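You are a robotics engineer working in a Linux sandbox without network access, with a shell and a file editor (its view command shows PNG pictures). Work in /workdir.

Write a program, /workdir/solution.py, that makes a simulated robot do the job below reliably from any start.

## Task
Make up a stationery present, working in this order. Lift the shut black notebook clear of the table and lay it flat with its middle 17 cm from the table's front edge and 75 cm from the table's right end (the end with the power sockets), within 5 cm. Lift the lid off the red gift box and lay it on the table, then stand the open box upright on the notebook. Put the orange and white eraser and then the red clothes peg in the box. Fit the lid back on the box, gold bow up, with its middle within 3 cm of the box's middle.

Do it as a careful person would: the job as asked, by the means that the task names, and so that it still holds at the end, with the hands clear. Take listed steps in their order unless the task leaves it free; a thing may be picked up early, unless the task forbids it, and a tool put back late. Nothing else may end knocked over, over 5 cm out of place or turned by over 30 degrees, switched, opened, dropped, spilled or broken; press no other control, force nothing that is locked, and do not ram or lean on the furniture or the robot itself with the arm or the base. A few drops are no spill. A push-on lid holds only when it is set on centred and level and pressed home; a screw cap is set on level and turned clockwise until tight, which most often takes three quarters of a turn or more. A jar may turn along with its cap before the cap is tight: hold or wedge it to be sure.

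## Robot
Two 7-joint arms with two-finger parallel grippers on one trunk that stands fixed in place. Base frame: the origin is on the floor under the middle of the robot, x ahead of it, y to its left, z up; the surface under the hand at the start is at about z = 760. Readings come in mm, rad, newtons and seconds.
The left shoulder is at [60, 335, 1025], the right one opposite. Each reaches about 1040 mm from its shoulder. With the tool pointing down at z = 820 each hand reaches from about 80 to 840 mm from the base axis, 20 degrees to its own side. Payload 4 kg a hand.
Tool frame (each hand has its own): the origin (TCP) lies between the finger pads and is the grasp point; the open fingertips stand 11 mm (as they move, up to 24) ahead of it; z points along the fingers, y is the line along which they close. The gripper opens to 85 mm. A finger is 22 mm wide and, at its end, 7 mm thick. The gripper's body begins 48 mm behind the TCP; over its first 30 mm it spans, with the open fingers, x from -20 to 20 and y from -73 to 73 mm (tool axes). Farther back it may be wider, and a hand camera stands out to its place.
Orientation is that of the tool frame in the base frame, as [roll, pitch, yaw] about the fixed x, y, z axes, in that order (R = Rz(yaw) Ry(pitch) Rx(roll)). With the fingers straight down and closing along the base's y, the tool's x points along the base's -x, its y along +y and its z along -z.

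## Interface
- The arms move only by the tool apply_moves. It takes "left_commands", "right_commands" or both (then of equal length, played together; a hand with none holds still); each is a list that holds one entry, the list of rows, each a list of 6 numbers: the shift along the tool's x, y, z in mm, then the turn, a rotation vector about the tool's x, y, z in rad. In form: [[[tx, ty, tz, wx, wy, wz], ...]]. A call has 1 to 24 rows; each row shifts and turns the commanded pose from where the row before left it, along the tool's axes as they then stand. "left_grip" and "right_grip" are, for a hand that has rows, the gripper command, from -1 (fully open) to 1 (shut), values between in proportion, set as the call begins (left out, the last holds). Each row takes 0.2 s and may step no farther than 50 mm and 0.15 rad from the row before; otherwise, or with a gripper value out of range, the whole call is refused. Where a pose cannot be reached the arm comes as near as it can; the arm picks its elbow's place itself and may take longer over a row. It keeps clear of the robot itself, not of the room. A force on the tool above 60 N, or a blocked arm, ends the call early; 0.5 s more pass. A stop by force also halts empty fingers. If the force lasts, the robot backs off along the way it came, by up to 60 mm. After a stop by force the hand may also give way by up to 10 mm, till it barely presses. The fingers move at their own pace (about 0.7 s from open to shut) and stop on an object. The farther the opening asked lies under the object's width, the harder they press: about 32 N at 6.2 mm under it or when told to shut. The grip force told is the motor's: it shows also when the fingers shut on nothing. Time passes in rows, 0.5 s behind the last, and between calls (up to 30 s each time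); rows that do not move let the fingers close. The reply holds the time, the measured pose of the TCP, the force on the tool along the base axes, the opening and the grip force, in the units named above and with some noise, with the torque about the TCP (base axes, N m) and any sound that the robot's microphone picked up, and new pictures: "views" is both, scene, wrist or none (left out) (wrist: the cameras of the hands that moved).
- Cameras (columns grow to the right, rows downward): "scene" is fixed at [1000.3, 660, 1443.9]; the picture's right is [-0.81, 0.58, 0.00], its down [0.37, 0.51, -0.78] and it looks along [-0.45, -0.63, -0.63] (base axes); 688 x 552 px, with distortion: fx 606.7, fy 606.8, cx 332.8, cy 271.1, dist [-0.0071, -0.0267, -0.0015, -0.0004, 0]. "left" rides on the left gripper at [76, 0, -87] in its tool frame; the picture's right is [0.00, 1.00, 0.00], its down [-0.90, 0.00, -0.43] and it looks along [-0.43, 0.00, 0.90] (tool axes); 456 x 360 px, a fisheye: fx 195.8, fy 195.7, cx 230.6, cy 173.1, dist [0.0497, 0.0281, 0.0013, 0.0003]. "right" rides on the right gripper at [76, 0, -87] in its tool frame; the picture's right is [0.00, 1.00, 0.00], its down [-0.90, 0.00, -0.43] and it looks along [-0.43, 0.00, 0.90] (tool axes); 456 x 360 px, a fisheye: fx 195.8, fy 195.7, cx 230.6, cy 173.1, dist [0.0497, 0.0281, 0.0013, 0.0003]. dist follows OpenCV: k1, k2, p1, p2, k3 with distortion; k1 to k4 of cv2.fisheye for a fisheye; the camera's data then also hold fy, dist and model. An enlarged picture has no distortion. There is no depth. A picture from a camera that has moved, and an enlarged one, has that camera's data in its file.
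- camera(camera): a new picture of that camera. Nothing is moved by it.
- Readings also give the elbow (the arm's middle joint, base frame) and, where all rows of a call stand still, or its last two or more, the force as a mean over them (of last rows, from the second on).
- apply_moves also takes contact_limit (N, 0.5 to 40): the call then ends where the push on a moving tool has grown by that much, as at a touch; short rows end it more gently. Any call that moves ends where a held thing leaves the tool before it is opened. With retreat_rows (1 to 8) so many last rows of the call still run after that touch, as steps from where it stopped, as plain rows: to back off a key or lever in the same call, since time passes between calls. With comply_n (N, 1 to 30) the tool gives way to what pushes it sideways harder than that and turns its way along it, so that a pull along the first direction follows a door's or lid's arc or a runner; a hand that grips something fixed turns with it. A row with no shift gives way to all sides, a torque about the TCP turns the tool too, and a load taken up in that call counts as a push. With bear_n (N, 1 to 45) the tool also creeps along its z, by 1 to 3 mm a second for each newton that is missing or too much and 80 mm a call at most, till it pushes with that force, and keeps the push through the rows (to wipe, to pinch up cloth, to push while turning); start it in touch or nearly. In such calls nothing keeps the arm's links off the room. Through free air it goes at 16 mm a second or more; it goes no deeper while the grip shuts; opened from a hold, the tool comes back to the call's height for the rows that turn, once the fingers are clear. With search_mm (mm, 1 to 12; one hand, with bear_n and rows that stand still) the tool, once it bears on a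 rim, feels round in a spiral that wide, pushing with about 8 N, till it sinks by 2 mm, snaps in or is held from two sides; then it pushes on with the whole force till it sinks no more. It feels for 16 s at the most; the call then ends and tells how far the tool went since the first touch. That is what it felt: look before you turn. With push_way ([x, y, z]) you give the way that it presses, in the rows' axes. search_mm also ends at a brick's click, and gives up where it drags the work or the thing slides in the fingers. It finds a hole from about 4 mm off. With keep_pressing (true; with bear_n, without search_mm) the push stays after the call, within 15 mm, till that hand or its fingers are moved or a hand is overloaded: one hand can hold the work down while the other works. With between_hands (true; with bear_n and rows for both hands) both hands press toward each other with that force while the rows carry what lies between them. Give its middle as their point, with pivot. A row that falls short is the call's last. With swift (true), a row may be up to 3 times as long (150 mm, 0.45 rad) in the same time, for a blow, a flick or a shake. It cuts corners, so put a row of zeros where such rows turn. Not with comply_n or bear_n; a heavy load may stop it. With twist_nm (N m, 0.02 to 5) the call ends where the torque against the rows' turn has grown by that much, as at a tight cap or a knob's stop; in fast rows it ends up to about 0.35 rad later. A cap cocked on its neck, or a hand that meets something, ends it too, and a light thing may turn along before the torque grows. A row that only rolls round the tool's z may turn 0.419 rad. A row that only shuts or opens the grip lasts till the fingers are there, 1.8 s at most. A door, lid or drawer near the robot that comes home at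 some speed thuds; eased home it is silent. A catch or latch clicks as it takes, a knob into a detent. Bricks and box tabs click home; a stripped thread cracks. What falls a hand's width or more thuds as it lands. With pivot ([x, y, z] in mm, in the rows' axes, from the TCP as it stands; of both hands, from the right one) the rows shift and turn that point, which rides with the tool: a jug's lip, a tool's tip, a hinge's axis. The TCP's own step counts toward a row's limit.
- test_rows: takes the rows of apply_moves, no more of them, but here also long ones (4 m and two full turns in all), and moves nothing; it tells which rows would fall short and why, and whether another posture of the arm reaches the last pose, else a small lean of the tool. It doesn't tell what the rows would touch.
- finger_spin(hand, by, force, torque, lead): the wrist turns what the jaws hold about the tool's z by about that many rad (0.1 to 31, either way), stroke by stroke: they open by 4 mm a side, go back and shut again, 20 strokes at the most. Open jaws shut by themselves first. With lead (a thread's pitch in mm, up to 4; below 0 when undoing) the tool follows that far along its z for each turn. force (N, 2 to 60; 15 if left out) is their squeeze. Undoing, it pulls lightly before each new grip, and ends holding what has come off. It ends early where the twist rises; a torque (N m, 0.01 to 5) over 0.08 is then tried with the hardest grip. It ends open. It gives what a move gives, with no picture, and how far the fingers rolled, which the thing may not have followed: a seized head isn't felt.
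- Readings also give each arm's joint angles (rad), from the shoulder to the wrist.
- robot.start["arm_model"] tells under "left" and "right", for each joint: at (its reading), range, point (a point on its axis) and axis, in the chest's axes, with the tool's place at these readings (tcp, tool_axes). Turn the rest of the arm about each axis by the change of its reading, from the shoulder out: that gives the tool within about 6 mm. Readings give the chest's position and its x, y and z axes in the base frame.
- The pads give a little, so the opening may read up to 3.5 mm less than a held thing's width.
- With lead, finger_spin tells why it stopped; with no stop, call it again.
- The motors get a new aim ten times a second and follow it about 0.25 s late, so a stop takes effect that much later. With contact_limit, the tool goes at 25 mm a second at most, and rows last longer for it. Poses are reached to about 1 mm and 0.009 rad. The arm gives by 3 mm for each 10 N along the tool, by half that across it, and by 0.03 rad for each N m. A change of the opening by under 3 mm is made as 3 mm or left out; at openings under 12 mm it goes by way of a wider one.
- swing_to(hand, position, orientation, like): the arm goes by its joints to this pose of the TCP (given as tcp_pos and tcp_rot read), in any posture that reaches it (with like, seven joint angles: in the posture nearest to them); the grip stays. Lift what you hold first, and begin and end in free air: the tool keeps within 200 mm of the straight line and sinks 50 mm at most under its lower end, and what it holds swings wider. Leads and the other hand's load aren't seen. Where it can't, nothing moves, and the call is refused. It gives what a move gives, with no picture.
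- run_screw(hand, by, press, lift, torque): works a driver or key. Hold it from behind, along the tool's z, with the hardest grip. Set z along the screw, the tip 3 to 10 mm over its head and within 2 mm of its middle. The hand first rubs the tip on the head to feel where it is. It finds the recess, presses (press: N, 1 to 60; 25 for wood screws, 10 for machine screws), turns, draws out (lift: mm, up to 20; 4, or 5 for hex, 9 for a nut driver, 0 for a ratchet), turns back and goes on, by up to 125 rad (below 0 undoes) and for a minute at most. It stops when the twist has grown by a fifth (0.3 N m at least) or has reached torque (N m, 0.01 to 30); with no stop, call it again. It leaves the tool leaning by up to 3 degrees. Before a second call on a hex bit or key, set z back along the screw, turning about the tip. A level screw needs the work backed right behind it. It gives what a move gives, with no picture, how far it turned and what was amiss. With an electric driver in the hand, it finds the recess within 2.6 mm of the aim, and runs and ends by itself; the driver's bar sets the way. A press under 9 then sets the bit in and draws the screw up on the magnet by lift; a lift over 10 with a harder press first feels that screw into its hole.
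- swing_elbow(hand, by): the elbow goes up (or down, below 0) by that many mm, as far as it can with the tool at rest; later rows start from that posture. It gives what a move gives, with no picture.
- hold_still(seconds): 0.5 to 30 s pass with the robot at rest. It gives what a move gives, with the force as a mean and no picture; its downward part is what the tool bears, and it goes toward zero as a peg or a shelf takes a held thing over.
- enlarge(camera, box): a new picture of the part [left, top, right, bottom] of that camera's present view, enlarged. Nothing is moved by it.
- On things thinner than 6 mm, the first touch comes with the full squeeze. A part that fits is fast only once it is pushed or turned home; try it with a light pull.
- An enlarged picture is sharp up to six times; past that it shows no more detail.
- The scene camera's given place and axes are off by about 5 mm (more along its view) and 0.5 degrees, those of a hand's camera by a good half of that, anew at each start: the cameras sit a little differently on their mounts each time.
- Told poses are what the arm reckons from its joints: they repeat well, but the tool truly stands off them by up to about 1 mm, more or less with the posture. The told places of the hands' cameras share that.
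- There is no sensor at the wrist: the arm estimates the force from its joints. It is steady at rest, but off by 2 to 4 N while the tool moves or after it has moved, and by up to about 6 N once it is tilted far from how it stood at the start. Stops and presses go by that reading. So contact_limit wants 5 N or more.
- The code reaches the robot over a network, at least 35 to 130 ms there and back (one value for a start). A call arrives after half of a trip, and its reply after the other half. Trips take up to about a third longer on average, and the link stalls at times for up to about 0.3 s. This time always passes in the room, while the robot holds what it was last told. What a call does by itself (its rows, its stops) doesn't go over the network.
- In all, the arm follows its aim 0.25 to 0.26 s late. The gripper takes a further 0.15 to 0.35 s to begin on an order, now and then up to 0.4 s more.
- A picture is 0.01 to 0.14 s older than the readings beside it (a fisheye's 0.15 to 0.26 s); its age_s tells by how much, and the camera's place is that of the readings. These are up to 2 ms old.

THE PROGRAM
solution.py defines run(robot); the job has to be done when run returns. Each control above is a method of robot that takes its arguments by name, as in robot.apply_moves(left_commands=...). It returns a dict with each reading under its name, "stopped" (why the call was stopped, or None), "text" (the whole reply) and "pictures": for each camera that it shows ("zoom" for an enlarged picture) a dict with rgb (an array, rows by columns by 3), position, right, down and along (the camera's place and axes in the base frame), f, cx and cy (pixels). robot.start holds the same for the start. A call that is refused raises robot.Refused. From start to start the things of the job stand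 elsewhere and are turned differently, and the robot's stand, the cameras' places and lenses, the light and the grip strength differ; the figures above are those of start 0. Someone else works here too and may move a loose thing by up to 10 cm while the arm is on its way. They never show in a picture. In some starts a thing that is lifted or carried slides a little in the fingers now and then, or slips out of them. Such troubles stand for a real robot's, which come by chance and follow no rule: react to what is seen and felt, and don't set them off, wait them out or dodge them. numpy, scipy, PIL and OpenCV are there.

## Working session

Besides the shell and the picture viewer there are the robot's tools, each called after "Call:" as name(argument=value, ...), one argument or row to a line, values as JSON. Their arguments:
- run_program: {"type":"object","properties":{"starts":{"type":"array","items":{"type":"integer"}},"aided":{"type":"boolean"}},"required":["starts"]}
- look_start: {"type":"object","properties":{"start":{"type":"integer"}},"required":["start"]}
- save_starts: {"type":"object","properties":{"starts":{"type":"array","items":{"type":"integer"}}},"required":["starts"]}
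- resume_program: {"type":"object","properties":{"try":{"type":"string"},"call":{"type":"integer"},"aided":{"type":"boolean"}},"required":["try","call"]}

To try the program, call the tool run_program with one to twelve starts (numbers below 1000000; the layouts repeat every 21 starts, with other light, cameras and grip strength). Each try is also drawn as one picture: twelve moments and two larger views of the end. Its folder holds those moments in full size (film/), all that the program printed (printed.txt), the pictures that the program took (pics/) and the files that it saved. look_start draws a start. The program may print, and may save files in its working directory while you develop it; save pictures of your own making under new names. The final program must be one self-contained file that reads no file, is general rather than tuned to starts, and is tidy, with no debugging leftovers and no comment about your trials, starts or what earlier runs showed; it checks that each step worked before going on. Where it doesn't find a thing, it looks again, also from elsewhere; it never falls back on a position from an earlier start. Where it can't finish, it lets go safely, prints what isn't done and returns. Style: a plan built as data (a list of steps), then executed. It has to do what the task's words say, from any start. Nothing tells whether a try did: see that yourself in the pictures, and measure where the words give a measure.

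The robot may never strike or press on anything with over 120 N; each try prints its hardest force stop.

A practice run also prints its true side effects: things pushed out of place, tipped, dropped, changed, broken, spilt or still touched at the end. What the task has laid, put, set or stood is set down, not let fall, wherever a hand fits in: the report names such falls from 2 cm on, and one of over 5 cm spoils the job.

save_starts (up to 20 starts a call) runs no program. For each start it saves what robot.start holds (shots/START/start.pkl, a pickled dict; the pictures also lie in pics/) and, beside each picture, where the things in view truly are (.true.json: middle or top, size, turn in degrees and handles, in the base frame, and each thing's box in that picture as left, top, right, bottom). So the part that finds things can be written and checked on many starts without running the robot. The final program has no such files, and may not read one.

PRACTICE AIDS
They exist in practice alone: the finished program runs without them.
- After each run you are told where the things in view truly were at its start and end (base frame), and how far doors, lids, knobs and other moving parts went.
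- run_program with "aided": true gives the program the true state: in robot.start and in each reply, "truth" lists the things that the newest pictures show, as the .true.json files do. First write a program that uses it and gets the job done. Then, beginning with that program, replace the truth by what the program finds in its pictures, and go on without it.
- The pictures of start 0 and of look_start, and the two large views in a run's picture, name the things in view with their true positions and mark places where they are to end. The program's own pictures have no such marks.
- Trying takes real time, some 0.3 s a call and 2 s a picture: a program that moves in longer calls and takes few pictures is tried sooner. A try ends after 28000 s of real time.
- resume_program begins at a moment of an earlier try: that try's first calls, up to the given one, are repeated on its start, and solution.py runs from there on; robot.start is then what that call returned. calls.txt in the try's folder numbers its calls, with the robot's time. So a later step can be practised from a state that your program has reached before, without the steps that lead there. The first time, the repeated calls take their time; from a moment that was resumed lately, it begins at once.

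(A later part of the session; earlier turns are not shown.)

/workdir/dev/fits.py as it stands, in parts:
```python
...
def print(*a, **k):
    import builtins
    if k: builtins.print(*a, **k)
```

Call:
run_program(
  starts=[105,106,107,108,109,110,111,112,113,114,115,116],
)

```text
start 105: the program ran to its end; ended at 312 s after 156 calls; force stops 0; side effects: none; picture: runs/025_start105/film.png
truly, at the start (base frame, mm): notebook middle [565.0, -224.0, 766.0], turned 65.0 degrees; front strip top [540.0, -50.0, 760.0], turned -90.0 degrees; box lid middle [680.0, 100.0, 822.0], turned -90.0 degrees; craft table middle [845.0, -50.0, 380.0], turned -90.0 degrees; gift box middle [680.0, 100.0, 791.0], turned -90.0 degrees; eraser middle [721.0, -85.0, 766.0], turned -98.0 degrees; clothes peg middle [606.0, 443.0, 764.0], turned -144.0 degrees
truly, at the end (base frame, mm): notebook middle [587.0, -119.0, 766.0], turned 90.0 degrees; box lid middle [596.0, -124.0, 835.0], turned -91.0 degrees; craft table middle [845.0, -50.0, 380.0], turned -90.0 degrees; gift box middle [595.0, -124.0, 804.0], turned -91.0 degrees; wrapped sweet middle [721.0, 601.0, 772.0], turned -99.0 degrees
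truly, parts that move: red clothes peg leg turns from 0 (shut) to 15 (open) degrees: -0 at the start, -0 to -0 on the way, -0 at the end; glue gun trigger turns from 0 (shut) to 20 (open) degrees: -0 at the start, -0 to -0 on the way, -0 at the end; glue gun switch turns from -12 (shut) to 12 (open) degrees: 12 at the start, 12 to 12 on the way, 12 at the end; glue gun stand turns from 55 (shut) to 0 (open) degrees: -0 at the start, -0 to -0 on the way, -0 at the end
The present is made up.

start 106: the program ran to its end; ended at 300 s after 163 calls; force stops 0; side effects: none; picture: runs/025_start106/film.png
truly, at the start (base frame, mm): notebook middle [465.0, -275.0, 766.0], turned 178.0 degrees; front strip top [490.0, -100.0, 760.0], turned -90.0 degrees; box lid middle [630.0, 50.0, 822.0], turned -90.0 degrees; craft table middle [795.0, -100.0, 380.0], turned -90.0 degrees; gift box middle [630.0, 50.0, 791.0], turned -90.0 degrees; eraser middle [709.0, -213.0, 766.0], turned 82.0 degrees; clothes peg middle [466.0, 144.0, 764.0], turned 47.0 degrees; red clothes peg leg middle [464.0, 151.0, 764.0], turned to -0.0 degrees (shut 0.0, open 15.0)
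truly, at the end (base frame, mm): notebook middle [539.0, -168.0, 766.0], turned -179.0 degrees; front strip top [490.0, -100.0, 760.0], turned -90.0 degrees; box lid middle [545.0, -172.0, 835.0], turned -90.0 degrees; craft table middle [795.0, -100.0, 380.0], turned -90.0 degrees; gift box middle [544.0, -172.0, 804.0], turned -90.0 degrees
truly, parts that move: red clothes peg leg turns from 0 (shut) to 15 (open) degrees: -0 at the start, -0 to -0 on the way, -0 at the end; glue gun switch turns from -12 (shut) to 12 (open) degrees: 12 at the start, 12 to 12 on the way, 12 at the end; glue gun feed collar slides from 0 (shut) to 4 (open) mm: -0 at the start, -0 to -0 on the way, -0 at the end; glue gun trigger turns from 0 (shut) to 20 (open) degrees: -0 at the start, -0 to -0 on the way, -0 at the end
stand the box on the notebook: stopped in row 14 (left hand): the held thing left the tool; the commanded pose is now the measured one
put the eraser in the box: stopped in row 9 (right hand): the held thing left the tool; the commanded pose is now the measured one
The present is made up.

start 107: the program ran to its end; ended at 341 s after 163 calls; force stops 0; side effects: none; picture: runs/025_start107/film.png
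truly, at the start (base frame, mm): notebook middle [525.0, -372.0, 766.0], turned 114.0 degrees; front strip top [540.0, -50.0, 760.0], turned -90.0 degrees; box lid middle [680.0, 100.0, 822.0], turned -90.0 degrees; craft table middle [845.0, -50.0, 380.0], turned -90.0 degrees; gift box middle [680.0, 100.0, 791.0], turned -90.0 degrees; eraser middle [758.0, -190.0, 766.0], turned 65.0 degrees; clothes peg middle [447.0, 336.0, 764.0], turned -156.0 degrees; red clothes peg leg middle [446.0, 328.0, 764.0], turned to -0.0 degrees (shut 0.0, open 15.0); hot glue stick middle [847.0, -307.0, 834.0], turned 11.0 degrees
truly, at the end (base frame, mm): notebook middle [584.0, -119.0, 766.0], turned 90.0 degrees; front strip top [540.0, -50.0, 760.0], turned -90.0 degrees; box lid middle [589.0, -122.0, 835.0], turned -91.0 degrees; craft table middle [845.0, -50.0, 380.0], turned -90.0 degrees; gift box middle [590.0, -122.0, 804.0], turned -90.0 degrees
truly, parts that move: red clothes peg leg turns from 0 (shut) to 15 (open) degrees: -0 at the start, -0 to -0 on the way, -0 at the end; glue gun trigger turns from 0 (shut) to 20 (open) degrees: -0 at the start, -0 to -0 on the way, -0 at the end; glue gun switch turns from -12 (shut) to 12 (open) degrees: 12 at the start, 12 to 12 on the way, 12 at the end; glue gun stand turns from 55 (shut) to 0 (open) degrees: -0 at the start, -0 to -0 on the way, -0 at the end
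The present is made up.

start 108: the program ran to its end; ended at 366 s after 184 calls; force stops 0; side effects: none; picture: runs/025_start108/film.png
truly, at the start (base frame, mm): notebook middle [517.0, -502.0, 766.0], turned 126.0 degrees; front strip top [490.0, -100.0, 760.0], turned -90.0 degrees; box lid middle [630.0, 50.0, 822.0], turned -90.0 degrees; craft table middle [795.0, -100.0, 380.0], turned -90.0 degrees; gift box middle [630.0, 50.0, 791.0], turned -90.0 degrees; eraser middle [692.0, -260.0, 766.0], turned 98.0 degrees; clothes peg middle [585.0, 300.0, 764.0], turned -155.0 degrees; hot glue stick middle [797.0, -357.0, 834.0], turned 11.0 degrees; red clothes peg leg middle [584.0, 292.0, 764.0], turned to -0.0 degrees (shut 0.0, open 15.0); glitter bauble middle [799.0, -263.0, 775.0], turned 41.0 degrees
truly, at the end (base frame, mm): notebook middle [539.0, -164.0, 766.0], turned 90.0 degrees; box lid middle [546.0, -167.0, 835.0], turned -90.0 degrees; craft table middle [795.0, -100.0, 380.0], turned -90.0 degrees; gift box middle [545.0, -167.0, 804.0], turned -91.0 degrees; wrapped sweet middle [671.0, 551.0, 772.0], turned -99.0 degrees; wrapped sweet middle [671.0, 629.0, 772.0], turned -84.0 degrees; wrapped sweet middle [707.0, 551.0, 772.0], turned -90.0 degrees; wrapped sweet middle [707.0, 629.0, 772.0], turned -93.0 degrees; sweet tray middle [725.0, 590.0, 774.0], turned -90.0 degrees; wrapped sweet middle [743.0, 551.0, 772.0], turned -88.0 degrees
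truly, parts that move: red clothes peg leg turns from 0 (shut) to 15 (open) degrees: -0 at the start, -0 to -0 on the way, -0 at the end; glue gun trigger turns from 0 (shut) to 20 (open) degrees: -0 at the start, -0 to -0 on the way, -0 at the end; glue gun switch turns from -12 (shut) to 12 (open) degrees: 12 at the start, 12 to 12 on the way, 12 at the end; glue gun stand turns from 55 (shut) to 0 (open) degrees: -0 at the start, -0 to -0 on the way, -0 at the end
put the eraser in the box: the fingers did not close on the eraser
fit the lid on the box: stopped in row 9 (left hand): the held thing left the tool; the commanded pose is now the measured one
The present is made up.

start 109: the program ran to its end; ended at 302 s after 149 calls; force stops 0; side effects: none; picture: runs/025_start109/film.png
truly, at the start (base frame, mm): notebook middle [459.0, -276.0, 766.0], turned -178.0 degrees; front strip top [440.0, -50.0, 760.0], turned -90.0 degrees; box lid middle [580.0, 100.0, 822.0], turned -90.0 degrees; craft table middle [745.0, -50.0, 380.0], turned -90.0 degrees; gift box middle [580.0, 100.0, 791.0], turned -90.0 degrees; eraser middle [608.0, -164.0, 766.0], turned 24.0 degrees; clothes peg middle [490.0, 481.0, 764.0], turned 145.0 degrees; hot glue stick middle [747.0, -307.0, 834.0], turned 11.0 degrees; glue gun switch middle [706.0, -301.0, 782.0], turned to 12.0 degrees (shut -12.0, open 12.0); glitter bauble middle [749.0, -213.0, 775.0], turned 41.0 degrees; glue gun middle [758.0, -305.0, 800.0], turned 11.0 degrees; glue gun trigger middle [764.0, -304.0, 788.0], turned to -0.0 degrees (shut 0.0, open 20.0); wooden star middle [772.0, -194.0, 765.0], turned -170.0 degrees; frosted craft berry middle [788.0, -139.0, 768.0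], turned -104.0 degrees; frosted craft berry middle [809.0, -173.0, 768.0], turned -29.0 degrees; glitter bauble middle [809.0, -128.0, 775.0], turned 173.0 degrees
truly, at the end (base frame, mm): notebook middle [489.0, -116.0, 766.0], turned -180.0 degrees; front strip top [440.0, -50.0, 760.0], turned -90.0 degrees; box lid middle [494.0, -120.0, 835.0], turned -90.0 degrees; craft table middle [745.0, -50.0, 380.0], turned -90.0 degrees; gift box middle [493.0, -121.0, 804.0], turned -90.0 degrees; glue gun cord middle [696.0, -537.0, 766.0]; glue gun switch middle [706.0, -301.0, 782.0], turned to 12.0 degrees (shut -12.0, open 12.0)
truly, parts that move: glue gun switch turns from -12 (shut) to 12 (open) degrees: 12 at the start, 12 to 12 on the way, 12 at the end; glue gun trigger turns from 0 (shut) to 20 (open) degrees: -0 at the start, -0 to -0 on the way, -0 at the end; red clothes peg leg turns from 0 (shut) to 15 (open) degrees: -0 at the start, -0 to -0 on the way, -0 at the end; glue gun stand turns from 55 (shut) to 0 (open) degrees: -0 at the start, -0 to -0 on the way, -0 at the end
The present is made up.

start 110: the program ran to its end; ended at 345 s after 174 calls; force stops 0; side effects: none; picture: runs/025_start110/film.png
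truly, at the start (base frame, mm): notebook middle [499.0, -524.0, 766.0], turned -125.0 degrees; front strip top [490.0, -50.0, 760.0], turned -90.0 degrees; box lid middle [630.0, 100.0, 822.0], turned -90.0 degrees; craft table middle [795.0, -50.0, 380.0], turned -90.0 degrees; gift box middle [630.0, 100.0, 791.0], turned -90.0 degrees; eraser middle [724.0, -159.0, 766.0], turned -14.0 degrees; clothes peg middle [510.0, 86.0, 764.0], turned 35.0 degrees; red clothes peg leg middle [509.0, 94.0, 764.0], turned to -0.0 degrees (shut 0.0, open 15.0)
truly, at the end (base frame, mm): notebook middle [539.0, -125.0, 766.0], turned -90.0 degrees; box lid middle [550.0, -130.0, 835.0], turned -87.0 degrees; craft table middle [795.0, -50.0, 380.0], turned -90.0 degrees; gift box middle [549.0, -130.0, 804.0], turned -86.0 degrees; wrapped sweet middle [671.0, 601.0, 772.0], turned -99.0 degrees; wrapped sweet middle [671.0, 679.0, 772.0], turned -84.0 degrees; wrapped sweet middle [707.0, 601.0, 772.0], turned -90.0 degrees; glue gun cord middle [746.0, -537.0, 766.0]
truly, parts that move: red clothes peg leg turns from 0 (shut) to 15 (open) degrees: -0 at the start, -0 to -0 on the way, -0 at the end; glue gun trigger turns from 0 (shut) to 20 (open) degrees: -0 at the start, -0 to -0 on the way, -0 at the end; glue gun stand turns from 55 (shut) to 0 (open) degrees: -0 at the start, -0 to -0 on the way, -0 at the end; glue gun switch turns from -12 (shut) to 12 (open) degrees: 12 at the start, 12 to 12 on the way, 12 at the end
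put the eraser in the box: the fingers did not close on the eraser
The present is made up.

start 111: the program ran to its end; ended at 300 s after 147 calls; force stops 0; side effects: none; picture: runs/025_start111/film.png
truly, at the start (base frame, mm): notebook middle [467.0, -116.0, 766.0], turned 169.0 degrees; front strip top [490.0, 0.0, 760.0], turned -90.0 degrees; box lid middle [630.0, 150.0, 822.0], turned -90.0 degrees; craft table middle [795.0, 0.0, 380.0], turned -90.0 degrees; gift box middle [630.0, 150.0, 791.0], turned -90.0 degrees; eraser middle [725.0, 28.0, 766.0], turned -32.0 degrees; clothes peg middle [458.0, 294.0, 764.0], turned -22.0 degrees; red clothes peg leg middle [464.0, 299.0, 764.0], turned to -0.0 degrees (shut 0.0, open 15.0); glue gun switch middle [756.0, -251.0, 782.0], turned to 12.0 degrees (shut -12.0, open 12.0); hot glue stick middle [797.0, -257.0, 834.0], turned 11.0 degrees
truly, at the end (base frame, mm): notebook middle [542.0, -68.0, 766.0], turned 180.0 degrees; front strip top [490.0, 0.0, 760.0], turned -90.0 degrees; box lid middle [549.0, -73.0, 835.0], turned -90.0 degrees; craft table middle [795.0, 0.0, 380.0], turned -90.0 degrees; gift box middle [548.0, -73.0, 804.0], turned -90.0 degrees; glue gun cord middle [746.0, -487.0, 766.0]
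truly, parts that move: red clothes peg leg turns from 0 (shut) to 15 (open) degrees: -0 at the start, -0 to -0 on the way, -0 at the end; glue gun switch turns from -12 (shut) to 12 (open) degrees: 12 at the start, 12 to 12 on the way, 12 at the end; glue gun trigger turns from 0 (shut) to 20 (open) degrees: -0 at the start, -0 to -0 on the way, -0 at the end
The present is made up.

start 112: the program ran to its end; ended at 323 s after 153 calls; force stops 0; side effects: none; picture: runs/025_start112/film.png
truly, at the start (base frame, mm): notebook middle [372.0, -101.0, 766.0], turned 157.0 degrees; front strip top [440.0, 0.0, 760.0], turned -90.0 degrees; box lid middle [580.0, 150.0, 822.0], turned -90.0 degrees; craft table middle [745.0, 0.0, 380.0], turned -90.0 degrees; gift box middle [580.0, 150.0, 791.0], turned -90.0 degrees; eraser middle [713.0, -25.0, 766.0], turned -69.0 degrees; clothes peg middle [411.0, 492.0, 764.0], turned 106.0 degrees; hot glue stick middle [747.0, -257.0, 834.0], turned 11.0 degrees; glue gun switch middle [706.0, -251.0, 782.0], turned to 12.0 degrees (shut -12.0, open 12.0); glitter bauble middle [749.0, -163.0, 775.0], turned 41.0 degrees; glue gun middle [758.0, -255.0, 800.0], turned 11.0 degrees; glue gun trigger middle [764.0, -254.0, 788.0], turned to -0.0 degrees (shut 0.0, open 20.0); red clothes peg leg middle [404.0, 494.0, 764.0], turned to -0.0 degrees (shut 0.0, open 15.0)
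truly, at the end (base frame, mm): notebook middle [492.0, -70.0, 766.0], turned -180.0 degrees; front strip top [440.0, 0.0, 760.0], turned -90.0 degrees; box lid middle [494.0, -74.0, 835.0], turned -90.0 degrees; craft table middle [745.0, 0.0, 380.0], turned -90.0 degrees; gift box middle [493.0, -74.0, 804.0], turned -90.0 degrees; glue gun cord middle [696.0, -487.0, 766.0]; glue gun plug middle [673.0, -735.0, 806.0], turned 180.0 degrees
truly, parts that move: glue gun switch turns from -12 (shut) to 12 (open) degrees: 12 at the start, 12 to 12 on the way, 12 at the end; glue gun trigger turns from 0 (shut) to 20 (open) degrees: -0 at the start, -0 to -0 on the way, -0 at the end; red clothes peg leg turns from 0 (shut) to 15 (open) degrees: -0 at the start, -0 to -0 on the way, -0 at the end
The present is made up.

start 113: the program ran to its end; ended at 329 s after 160 calls; force stops 0; side effects: none; picture: runs/025_start113/film.png
truly, at the start (base frame, mm): notebook middle [584.0, -195.0, 766.0], turned -47.0 degrees; front strip top [540.0, -50.0, 760.0], turned -90.0 degrees; box lid middle [680.0, 100.0, 822.0], turned -90.0 degrees; craft table middle [845.0, -50.0, 380.0], turned -90.0 degrees; gift box middle [680.0, 100.0, 791.0], turned -90.0 degrees; eraser middle [742.0, -122.0, 766.0], turned 41.0 degrees; clothes peg middle [558.0, 170.0, 764.0], turned 35.0 degrees; red clothes peg leg middle [557.0, 178.0, 764.0], turned to -0.0 degrees (shut 0.0, open 15.0); hot glue stick middle [847.0, -307.0, 834.0], turned 11.0 degrees; glitter bauble middle [849.0, -213.0, 775.0], turned 41.0 degrees
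truly, at the end (base frame, mm): notebook middle [587.0, -121.0, 766.0], turned -90.0 degrees; box lid middle [595.0, -127.0, 835.0], turned -91.0 degrees; craft table middle [845.0, -50.0, 380.0], turned -90.0 degrees; gift box middle [594.0, -127.0, 804.0], turned -91.0 degrees; wrapped sweet middle [721.0, 601.0, 772.0], turned -99.0 degrees
truly, parts that move: red clothes peg leg turns from 0 (shut) to 15 (open) degrees: -0 at the start, -0 to -0 on the way, -0 at the end; glue gun trigger turns from 0 (shut) to 20 (open) degrees: -0 at the start, -0 to -0 on the way, -0 at the end; glue gun switch turns from -12 (shut) to 12 (open) degrees: 12 at the start, 12 to 12 on the way, 12 at the end; glue gun stand turns from 55 (shut) to 0 (open) degrees: -0 at the start, -0 to -0 on the way, -0 at the end
lift the notebook and lay it at its place: the fingers met something beside the notebook
The present is made up.

start 114: the program ran to its end; ended at 294 s after 146 calls; force stops 0; side effects: none; picture: runs/025_start114/film.png
truly, at the start (base frame, mm): notebook middle [472.0, -198.0, 766.0], turned 76.0 degrees; front strip top [490.0, -100.0, 760.0], turned -90.0 degrees; box lid middle [630.0, 50.0, 822.0], turned -90.0 degrees; craft table middle [795.0, -100.0, 380.0], turned -90.0 degrees; gift box middle [630.0, 50.0, 791.0], turned -90.0 degrees; eraser middle [638.0, -300.0, 766.0], turned 122.0 degrees; clothes peg middle [515.0, 316.0, 764.0], turned -99.0 degrees; red clothes peg leg middle [521.0, 312.0, 764.0], turned to -0.0 degrees (shut 0.0, open 15.0)
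truly, at the end (base frame, mm): notebook middle [536.0, -164.0, 766.0], turned 90.0 degrees; front strip top [490.0, -100.0, 760.0], turned -90.0 degrees; box lid middle [542.0, -169.0, 835.0], turned -91.0 degrees; craft table middle [795.0, -100.0, 380.0], turned -90.0 degrees; gift box middle [541.0, -169.0, 804.0], turned -91.0 degrees
truly, parts that move: red clothes peg leg turns from 0 (shut) to 15 (open) degrees: -0 at the start, -0 to -0 on the way, -0 at the end; glue gun switch turns from -12 (shut) to 12 (open) degrees: 12 at the start, 12 to 12 on the way, 12 at the end; glue gun trigger turns from 0 (shut) to 20 (open) degrees: -0 at the start, -0 to -0 on the way, -0 at the end; glue gun stand turns from 55 (shut) to 0 (open) degrees: -0 at the start, -0 to -0 on the way, -0 at the end
The present is made up.

start 115: the program ran to its end; ended at 367 s after 175 calls; force stops 0; side effects: none; picture: runs/025_start115/film.png
truly, at the start (base frame, mm): notebook middle [520.0, -219.0, 766.0], turned 141.0 degrees; front strip top [540.0, -50.0, 760.0], turned -90.0 degrees; box lid middle [680.0, 100.0, 822.0], turned -90.0 degrees; craft table middle [845.0, -50.0, 380.0], turned -90.0 degrees; gift box middle [680.0, 100.0, 791.0], turned -90.0 degrees; eraser middle [732.0, -180.0, 766.0], turned 108.0 degrees; clothes peg middle [467.0, 387.0, 764.0], turned 0.0 degrees; red clothes peg leg middle [471.0, 393.0, 764.0], turned to -0.0 degrees (shut 0.0, open 15.0)
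truly, at the end (base frame, mm): notebook middle [588.0, -113.0, 766.0], turned 90.0 degrees; box lid middle [596.0, -115.0, 835.0], turned -90.0 degrees; craft table middle [845.0, -50.0, 380.0], turned -90.0 degrees; gift box middle [596.0, -116.0, 804.0], turned -90.0 degrees; wrapped sweet middle [721.0, 601.0, 772.0], turned -99.0 degrees
truly, parts that move: red clothes peg leg turns from 0 (shut) to 15 (open) degrees: -0 at the start, -0 to -0 on the way, -0 at the end; glue gun trigger turns from 0 (shut) to 20 (open) degrees: -0 at the start, -0 to -0 on the way, -0 at the end; glue gun switch turns from -12 (shut) to 12 (open) degrees: 12 at the start, 12 to 12 on the way, 12 at the end; glue gun stand turns from 55 (shut) to 0 (open) degrees: -0 at the start, -0 to -0 on the way, -0 at the end
lift the notebook and lay it at its place: stopped in row 8 (left hand): the held thing left the tool; the commanded pose is now the measured one
lift the notebook and lay it at its place: stopped in row 6 (left hand): the held thing left the tool; the commanded pose is now the measured one
The present is made up.

start 116: the program ran to its end; ended at 334 s after 177 calls; force stops 0; side effects: none; picture: runs/025_start116/film.png
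truly, at the start (base frame, mm): notebook middle [547.0, -560.0, 766.0], turned -163.0 degrees; front strip top [490.0, -100.0, 760.0], turned -90.0 degrees; box lid middle [630.0, 50.0, 822.0], turned -90.0 degrees; craft table middle [795.0, -100.0, 380.0], turned -90.0 degrees; gift box middle [630.0, 50.0, 791.0], turned -90.0 degrees; eraser middle [688.0, -173.0, 766.0], turned 74.0 degrees; clothes peg middle [511.0, 179.0, 764.0], turned 164.0 degrees; red clothes peg leg middle [505.0, 174.0, 764.0], turned to -0.0 degrees (shut 0.0, open 15.0); hot glue stick middle [797.0, -357.0, 834.0], turned 11.0 degrees
truly, at the end (base frame, mm): notebook middle [543.0, -169.0, 766.0], turned -180.0 degrees; front strip top [490.0, -100.0, 760.0], turned -90.0 degrees; box lid middle [549.0, -174.0, 835.0], turned -89.0 degrees; craft table middle [795.0, -100.0, 380.0], turned -90.0 degrees; gift box middle [547.0, -174.0, 804.0], turned -89.0 degrees
truly, parts that move: red clothes peg leg turns from 0 (shut) to 15 (open) degrees: -0 at the start, -0 to -0 on the way, -0 at the end; glue gun trigger turns from 0 (shut) to 20 (open) degrees: -0 at the start, -0 to -0 on the way, -0 at the end; glue gun stand turns from 55 (shut) to 0 (open) degrees: -0 at the start, -0 to -0 on the way, -0 at the end; glue gun switch turns from -12 (shut) to 12 (open) degrees: 12 at the start, 12 to 12 on the way, 12 at the end
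put the eraser in the box: what was held has slipped out
fit the lid on the box: stopped in row 16 (left hand): the held thing left the tool; the commanded pose is now the measured one
The present is made up.
```

```bash
cd /workdir && cat parts/[a-z]_*.py | diff - solution.py && echo "solution.py == final build" && ls runs | tail -13 && ls runs/025_start115 runs/025_start115/film && ls runs/025_start115/pics | wc -l && python3 - <<'E'
import numpy as np
R={105:((845,-50),(587,-119),(596,-124),(595,-124)),106:((795,-100),(539,-168),(545,-172),(544,-172)),107:((845,-50),(584,-119),(589,-122),(590,-122)),
108:((795,-100),(539,-164),(546,-167),(545,-167)),109:((745,-50),(489,-116),(494,-120),(493,-121)),110:((795,-50),(539,-125),(550,-130),(549,-130)),
111:((795,0),(542,-68),(549,-73),(548,-73)),112:((745,0),(492,-70),(494,-74),(493,-74)),113:((845,-50),(587,-121),(595,-127),(594,-127)),
114:((795,-100),(536,-164),(542,-169),(541,-169)),115:((845,-50),(588,-113),(596,-115),(596,-116)),116:((795,-100),(543,-169),(549,-174),(547,-174))}
for s,(t,n,l,b) in R.items():
    t,n,l,b=map(np.array,(t,n,l,b)); print(s,'notebook off goal %.0f'%np.linalg.norm(n-t-(-260,-70)),'box off notebook %.0f'%np.linalg.norm(b-n),'lid off box %.0f'%np.linalg.norm(l-b))
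E
```

```text
solution.py == final build
024_start86
025_start105
025_start106
025_start107
025_start108
025_start109
025_start110
025_start111
025_start112
025_start113
025_start114
025_start115
025_start116
runs/025_start115:
calls.txt
film
film.png
pics
printed.txt
solution.py

runs/025_start115/film:
00_0s.png
01_20s.png
02_51s.png
03_74s.png
04_92s.png
05_116s.png
06_150s.png
07_179s.png
08_213s.png
09_256s.png
10_325s.png
11_367s.png
86
105 notebook off goal 2 box off notebook 9 lid off box 1
106 notebook off goal 4 box off notebook 6 lid off box 1
107 notebook off goal 1 box off notebook 7 lid off box 1
108 notebook off goal 7 box off notebook 7 lid off box 1
109 notebook off goal 6 box off notebook 6 lid off box 1
110 notebook off goal 6 box off notebook 11 lid off box 1
111 notebook off goal 7 box off notebook 8 lid off box 1
112 notebook off goal 7 box off notebook 4 lid off box 1
113 notebook off goal 2 box off notebook 9 lid off box 1
114 notebook off goal 6 box off notebook 7 lid off box 1
115 notebook off goal 8 box off notebook 9 lid off box 1
116 notebook off goal 8 box off notebook 6 lid off box 2
```

View /workdir/runs/025_start115/film.png

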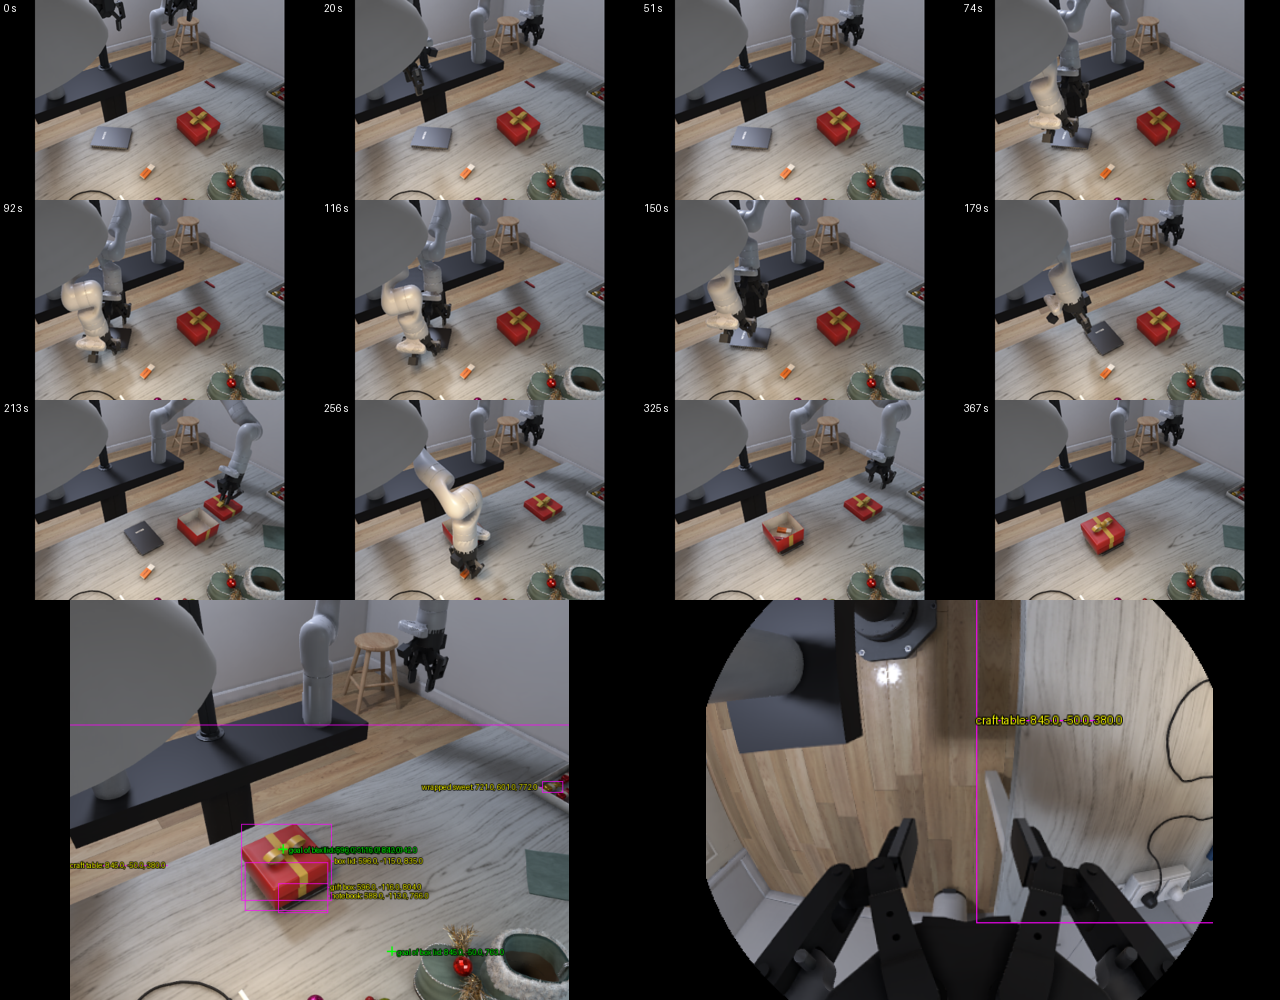

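```bash
cd /workdir && cat runs/025_start115/printed.txt; head -c 600 runs/025_start115/calls.txt; echo; echo ...; sed -n 34,90p runs/025_start115/calls.txt | cut -c1-220; ls runs/025_start115/pics | tr '\n' ' '
```

```text
lift the notebook and lay it at its place: stopped in row 8 (left hand): the held thing left the tool; the commanded pose is now the measured one
lift the notebook and lay it at its place: stopped in row 6 (left hand): the held thing left the tool; the commanded pose is now the measured one
The present is made up.
1 3.7 s swing_to
2 7.1 s swing_to
3 9.4 s apply_moves
4 11.4 s swing_to
5 14.7 s apply_moves
6 14.8 s camera
7 18.1 s apply_moves
8 18.1 s camera
9 20.5 s apply_moves
10 20.5 s camera
11 23.2 s apply_moves
12 25.1 s swing_to
13 28.0 s apply_moves
14 28.1 s camera
15 30.4 s apply_moves
16 30.4 s camera
17 37.6 s apply_moves
18 37.7 s camera
19 38.9 s apply_moves
20 39.0 s camera
21 42.4 s apply_moves
22 42.4 s camera
23 45.9 s apply_moves
24 45.9 s camera
25 51.2 s apply_moves
26 52.4 s swing_to
27 54.8 s apply_moves
28 54.8 s camera
29 56.0 s apply_moves
30 56.0 s camera
31 59.5 s apply_moves

...
34 62.9 s camera
35 68.3 s apply_moves
36 69.0 s apply_moves
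37 69.1 s camera
38 73.8 s apply_moves
39 78.8 s apply_moves
40 80.2 s apply_moves
41 83.5 s apply_moves
42 85.4 s apply_moves
43 87.8 s apply_moves
44 90.2 s apply_moves
45 92.0 s apply_moves
46 94.1 s apply_moves
47 96.0 s apply_moves
48 100.3 s apply_moves
49 102.0 s swing_to
50 106.5 s apply_moves
51 106.5 s camera
52 111.2 s apply_moves
53 116.3 s apply_moves
54 117.6 s apply_moves
55 121.6 s apply_moves
56 122.9 s apply_moves
57 124.8 s apply_moves
58 127.0 s apply_moves
59 129.0 s apply_moves
60 130.8 s apply_moves
61 132.9 s apply_moves
62 134.8 s apply_moves
63 139.1 s apply_moves
64 140.7 s swing_to
65 145.2 s apply_moves
66 145.3 s camera
67 149.9 s apply_moves
68 155.0 s apply_moves
69 156.3 s apply_moves
70 159.7 s apply_moves
71 161.0 s apply_moves
72 163.5 s apply_moves
73 166.9 s apply_moves
74 170.0 s apply_moves
75 171.9 s apply_moves
76 174.0 s apply_moves
77 177.3 s apply_moves
78 179.2 s swing_to
79 184.5 s apply_moves
80 185.4 s apply_moves
81 185.5 s camera
82 188.6 s apply_moves
83 190.2 s swing_to
84 193.5 s apply_moves
85 193.6 s camera
86 195.8 s apply_moves
87 195.8 s camera
88 198.3 s apply_moves
89 198.3 s camera
90 201.4 s apply_moves
000_left.json 000_left.png 000_right.json 000_right.png 000_scene.json 000_scene.png 008_right.json 008_right.png 010_right.json 010_right.png 013_right.json 013_right.png 018_left.json 018_left.png 020_left.json 020_left.png 023_left.json 023_left.png 025_left.json 025_left.png 027_left.json 027_left.png 030_left.json 030_left.png 035_right.json 035_right.png 037_right.json 037_right.png 040_right.json 040_right.png 042_right.json 042_right.png 046_right.json 046_right.png 066_right.json 066_right.png 085_right.json 085_right.png 104_right.json 104_right.png 109_left.json 109_left.png 111_left.json 111_left.png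 113_left.json 113_left.png 124_left.json 124_left.png 126_left.json 126_left.png 128_left.json 128_left.png 139_left.json 139_left.png 143_right.json 143_right.png 145_right.json 145_right.png 151_right.json 151_right.png 160_left.json 160_left.png 162_left.json 162_left.png 165_left.json 165_left.png 167_left.json 167_left.png 173_left.json 173_left.png 179_left.json 179_left.png 181_left.json 181_left.png 185_left.json 185_left.png 187_left.json 187_left.png 193_left.json 193_left.png 196_left.json 196_left.png 202_left.json 202_left.png 208_left.json 208_left.png 
```

```bash
cd /workdir && cat > mont.py <<'E'
import sys,glob
from PIL import Image, ImageDraw
run,back,out=sys.argv[1],int(sys.argv[2]),sys.argv[3]
dirs=sorted(glob.glob(f'runs/{run}_start*'))
W,H=456,360
im=Image.new('RGB',(W*4,H*((len(dirs)+3)//4)))
for i,d in enumerate(dirs):
    p=sorted(glob.glob(d+'/pics/*.png'))[-back]
    t=Image.open(p).convert('RGB'); ImageDraw.Draw(t).text((4,4),d.split('/')[-1]+' '+p.split('/')[-1],fill=(255,255,0))
    im.paste(t,(W*(i%4),H*(i//4)))
im.save(out)
E
python3 mont.py 025 4 v/m025.png
```

```text
(no output)
```

View /workdir/v/m025.png

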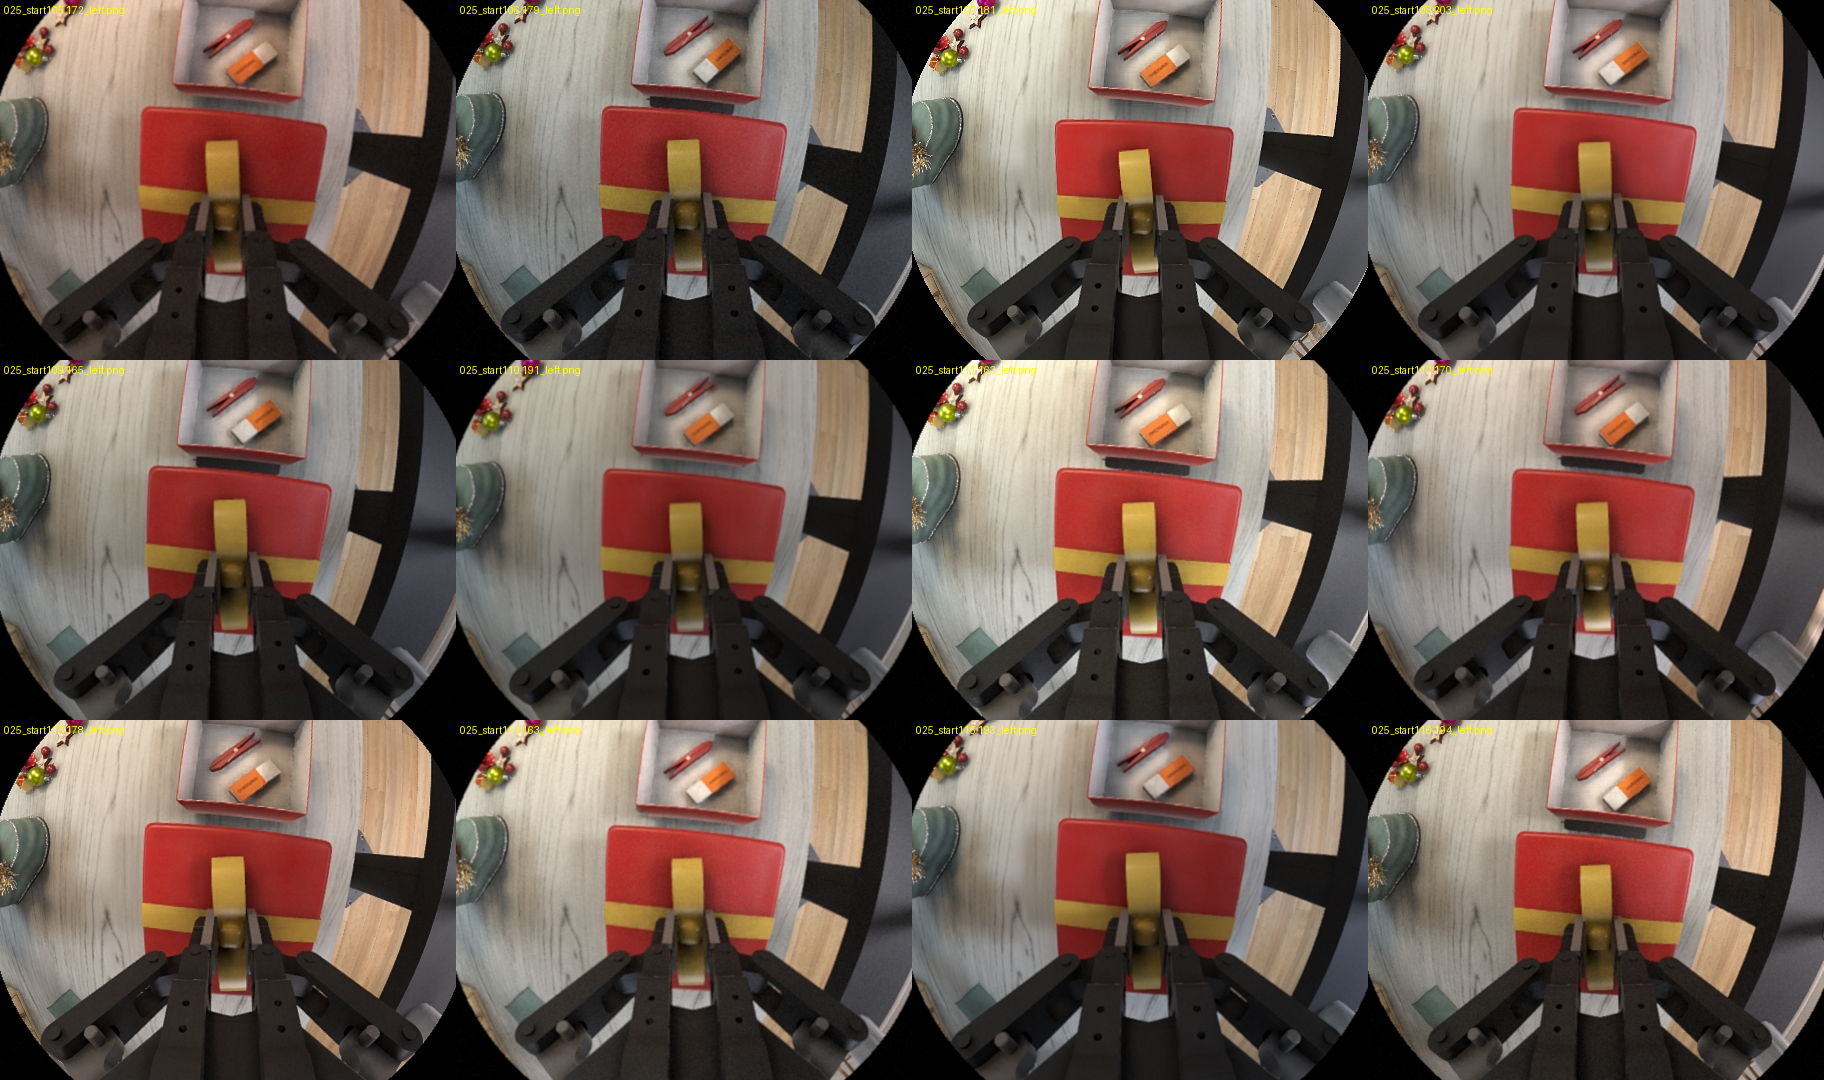

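```bash
cd /workdir && for s in 108 110 113 115; do echo $s: $(ls runs/025_start$s/pics | grep png | sed 's/.png//' | tr '\n' ' '); done; cat dev/hook.py | head -70
```

```text
108: 000_left 000_right 000_scene 008_right 010_right 013_right 018_left 020_left 023_left 025_left 027_left 030_left 035_right 037_right 040_right 042_right 046_right 055_right 077_right 082_left 085_left 087_left 098_left 100_left 103_left 113_left 118_right 120_right 130_left 135_right 137_right 139_right 145_right 155_left 157_left 160_left 162_left 168_left 174_left 177_left 179_left 181_left 189_left 191_left 193_left 195_left 197_left 203_left 205_left 212_left 217_left
110: 000_left 000_right 000_scene 008_right 010_right 013_right 018_left 020_left 023_left 025_left 027_left 030_left 035_right 037_right 040_right 042_right 046_right 058_right 082_right 087_left 089_left 091_left 102_left 104_left 107_left 117_left 122_right 125_right 135_left 139_right 141_right 144_right 150_right 159_left 161_left 163_left 165_left 172_left 179_left 181_left 183_left 185_left 191_left 193_left 200_left 205_left
113: 000_left 000_right 000_scene 008_right 010_right 013_right 018_left 020_left 023_left 025_left 027_left 030_left 035_right 038_right 040_right 043_right 047_right 060_right 062_right 084_right 089_left 091_left 093_left 104_left 106_left 109_left 119_left 124_right 128_right 135_right 145_left 147_left 149_left 151_left 157_left 165_left 167_left 169_left 171_left 178_left 180_left 187_left 192_left
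115: 000_left 000_right 000_scene 008_right 010_right 013_right 018_left 020_left 023_left 025_left 027_left 030_left 035_right 037_right 040_right 042_right 046_right 066_right 085_right 104_right 109_left 111_left 113_left 124_left 126_left 128_left 139_left 143_right 145_right 151_right 160_left 162_left 165_left 167_left 173_left 179_left 181_left 185_left 187_left 193_left 196_left 202_left 208_left


# ---- development hook
import pickle as _pk, traceback as _tb
_run, _attempt = run, attempt
_LOG = open('log.txt', 'w'); _VIEWS = []
def _log(*a): print(*a, file=_LOG, flush=True)
_NAMES = {'notebook': 'notebook', 'gift box': 'gift box', 'lid': 'box lid', 'eraser': 'eraser', 'clothes peg': 'clothes peg'}
class _Spy:
    def __init__(s, r): s.r = r; s.start = r.start; s.Refused = r.Refused; s.n = 0; s.truth = {}; s.note(r.start)
    def note(s, rep):
        for t in rep.get('truth', []):
            if t['name'] in _NAMES.values():
                o = s.truth.get(t['name'])
                if o is None or np.abs(np.array(o['centre']) - t['centre']).max() > 1.5 or abs(o['yaw'] - t['yaw']) > 1 or abs(o['tilt'] - t['tilt']) > 1:
                    _log('      TRUE', t['name'], t['centre'], t['yaw'], t['tilt'], t['foot_top_z']); s.truth[t['name']] = t
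    def __getattr__(s, name):
        def call(**k):
            rep = getattr(s.r, name)(**k); s.n += 1
            hs = [h for h in SIDE if h + '_commands' in k or k.get('hand') == h]
            if hs:
                _log('  %3d t%.0f' % (s.n, rep['time']), name[:5], {a: round(b, 2) for a, b in k.items() if isinstance(b, (int, float))},
                     *['%s %s F%s w%.1f' % (h[0], np.round(rep[h + '_tcp_pos']).astype(int), np.round(rep[h + '_ft_force']).astype(int), rep[h + '_width']) for h in hs],
                     (rep['stopped'] or '')[:70], *[l[:160] for l in rep['text'].split('\n') if l and not l.startswith(('left', 'right', 'time', 'chest', 'stopped')) and 'pic' not in l])
            else: _log('  %3d' % s.n, name, k)
            s.note(rep)
            return rep
        return call
def attempt(job, step):
    _log('==', step.name); ok = _attempt(job, step); _log('== ->', ok, {h: np.round(e, 1) for h, e in job.arms.mount_error.items()}, job.table and np.round([*job.table.corner.place, job.table.corner.yaw * 57.3], 1)); return ok
_best, _fit, _view, _rec = Job.best, Outline.fit, Arms.view, Job.recover
def _fmt(s): return '%.2f' % s.score + (' %s yaw %.1f lean %s' % (np.round(s.pose.place, 1), np.degrees(s.pose.yaw), np.round(np.degrees(s.pose.lean), 1)) if s.pose else '')
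def best(self, thing, view, middle, radius):
    s = _best(self, thing, view, middle, radius); _log('    see', thing.name, _fmt(s)); return s
def fit(self, view, guess, *a, **k):
    s = _fit(self, view, guess, *a, **k)
    if a or k: _log('    fit', _fmt(Sighting(guess, 0)), '->', _fmt(s))
    return s
def recover(self):
    _log('!! recover', _tb.format_exc().strip().split('\n')[-1].replace('<run_path>.Trouble: ','')); _rec(self)
def view(self, hand):
    v = _view(self, hand); _VIEWS.append((self.robot.n, hand, {**v.__dict__, 'rgb': v.rgb.astype(np.uint8), 'open': v.open.copy()}, dict(self.robot.truth))); return v
Job.best, Outline.fit, Arms.view, Job.recover = best, fit, view, recover
def run(robot):
    spy = _Spy(robot)
    try: _run(spy)
    finally:
        _pk.dump(_VIEWS, open('views.pkl', 'wb')); print('calls', spy.n)
```

```bash
cd /workdir && python3 - <<'E'
from PIL import Image, ImageDraw
L=[(108,'118_right'),(108,'120_right'),(108,'135_right'),(108,'137_right'),
   (110,'122_right'),(110,'125_right'),(110,'139_right'),(110,'141_right'),
   (113,'047_right'),(113,'060_right'),(113,'062_right'),(113,'084_right'),
   (115,'046_right'),(115,'066_right'),(115,'085_right'),(115,'104_right')]
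W,H=456,360
im=Image.new('RGB',(W*4,H*4))
for i,(s,p) in enumerate(L):
    t=Image.open(f'runs/025_start{s}/pics/{p}.png').convert('RGB'); ImageDraw.Draw(t).text((4,4),f'{s} {p}',fill=(255,255,0)); im.paste(t,(W*(i%4),H*(i//4)))
im.save('v/inc.png')
E
```

```text
(no output)
```

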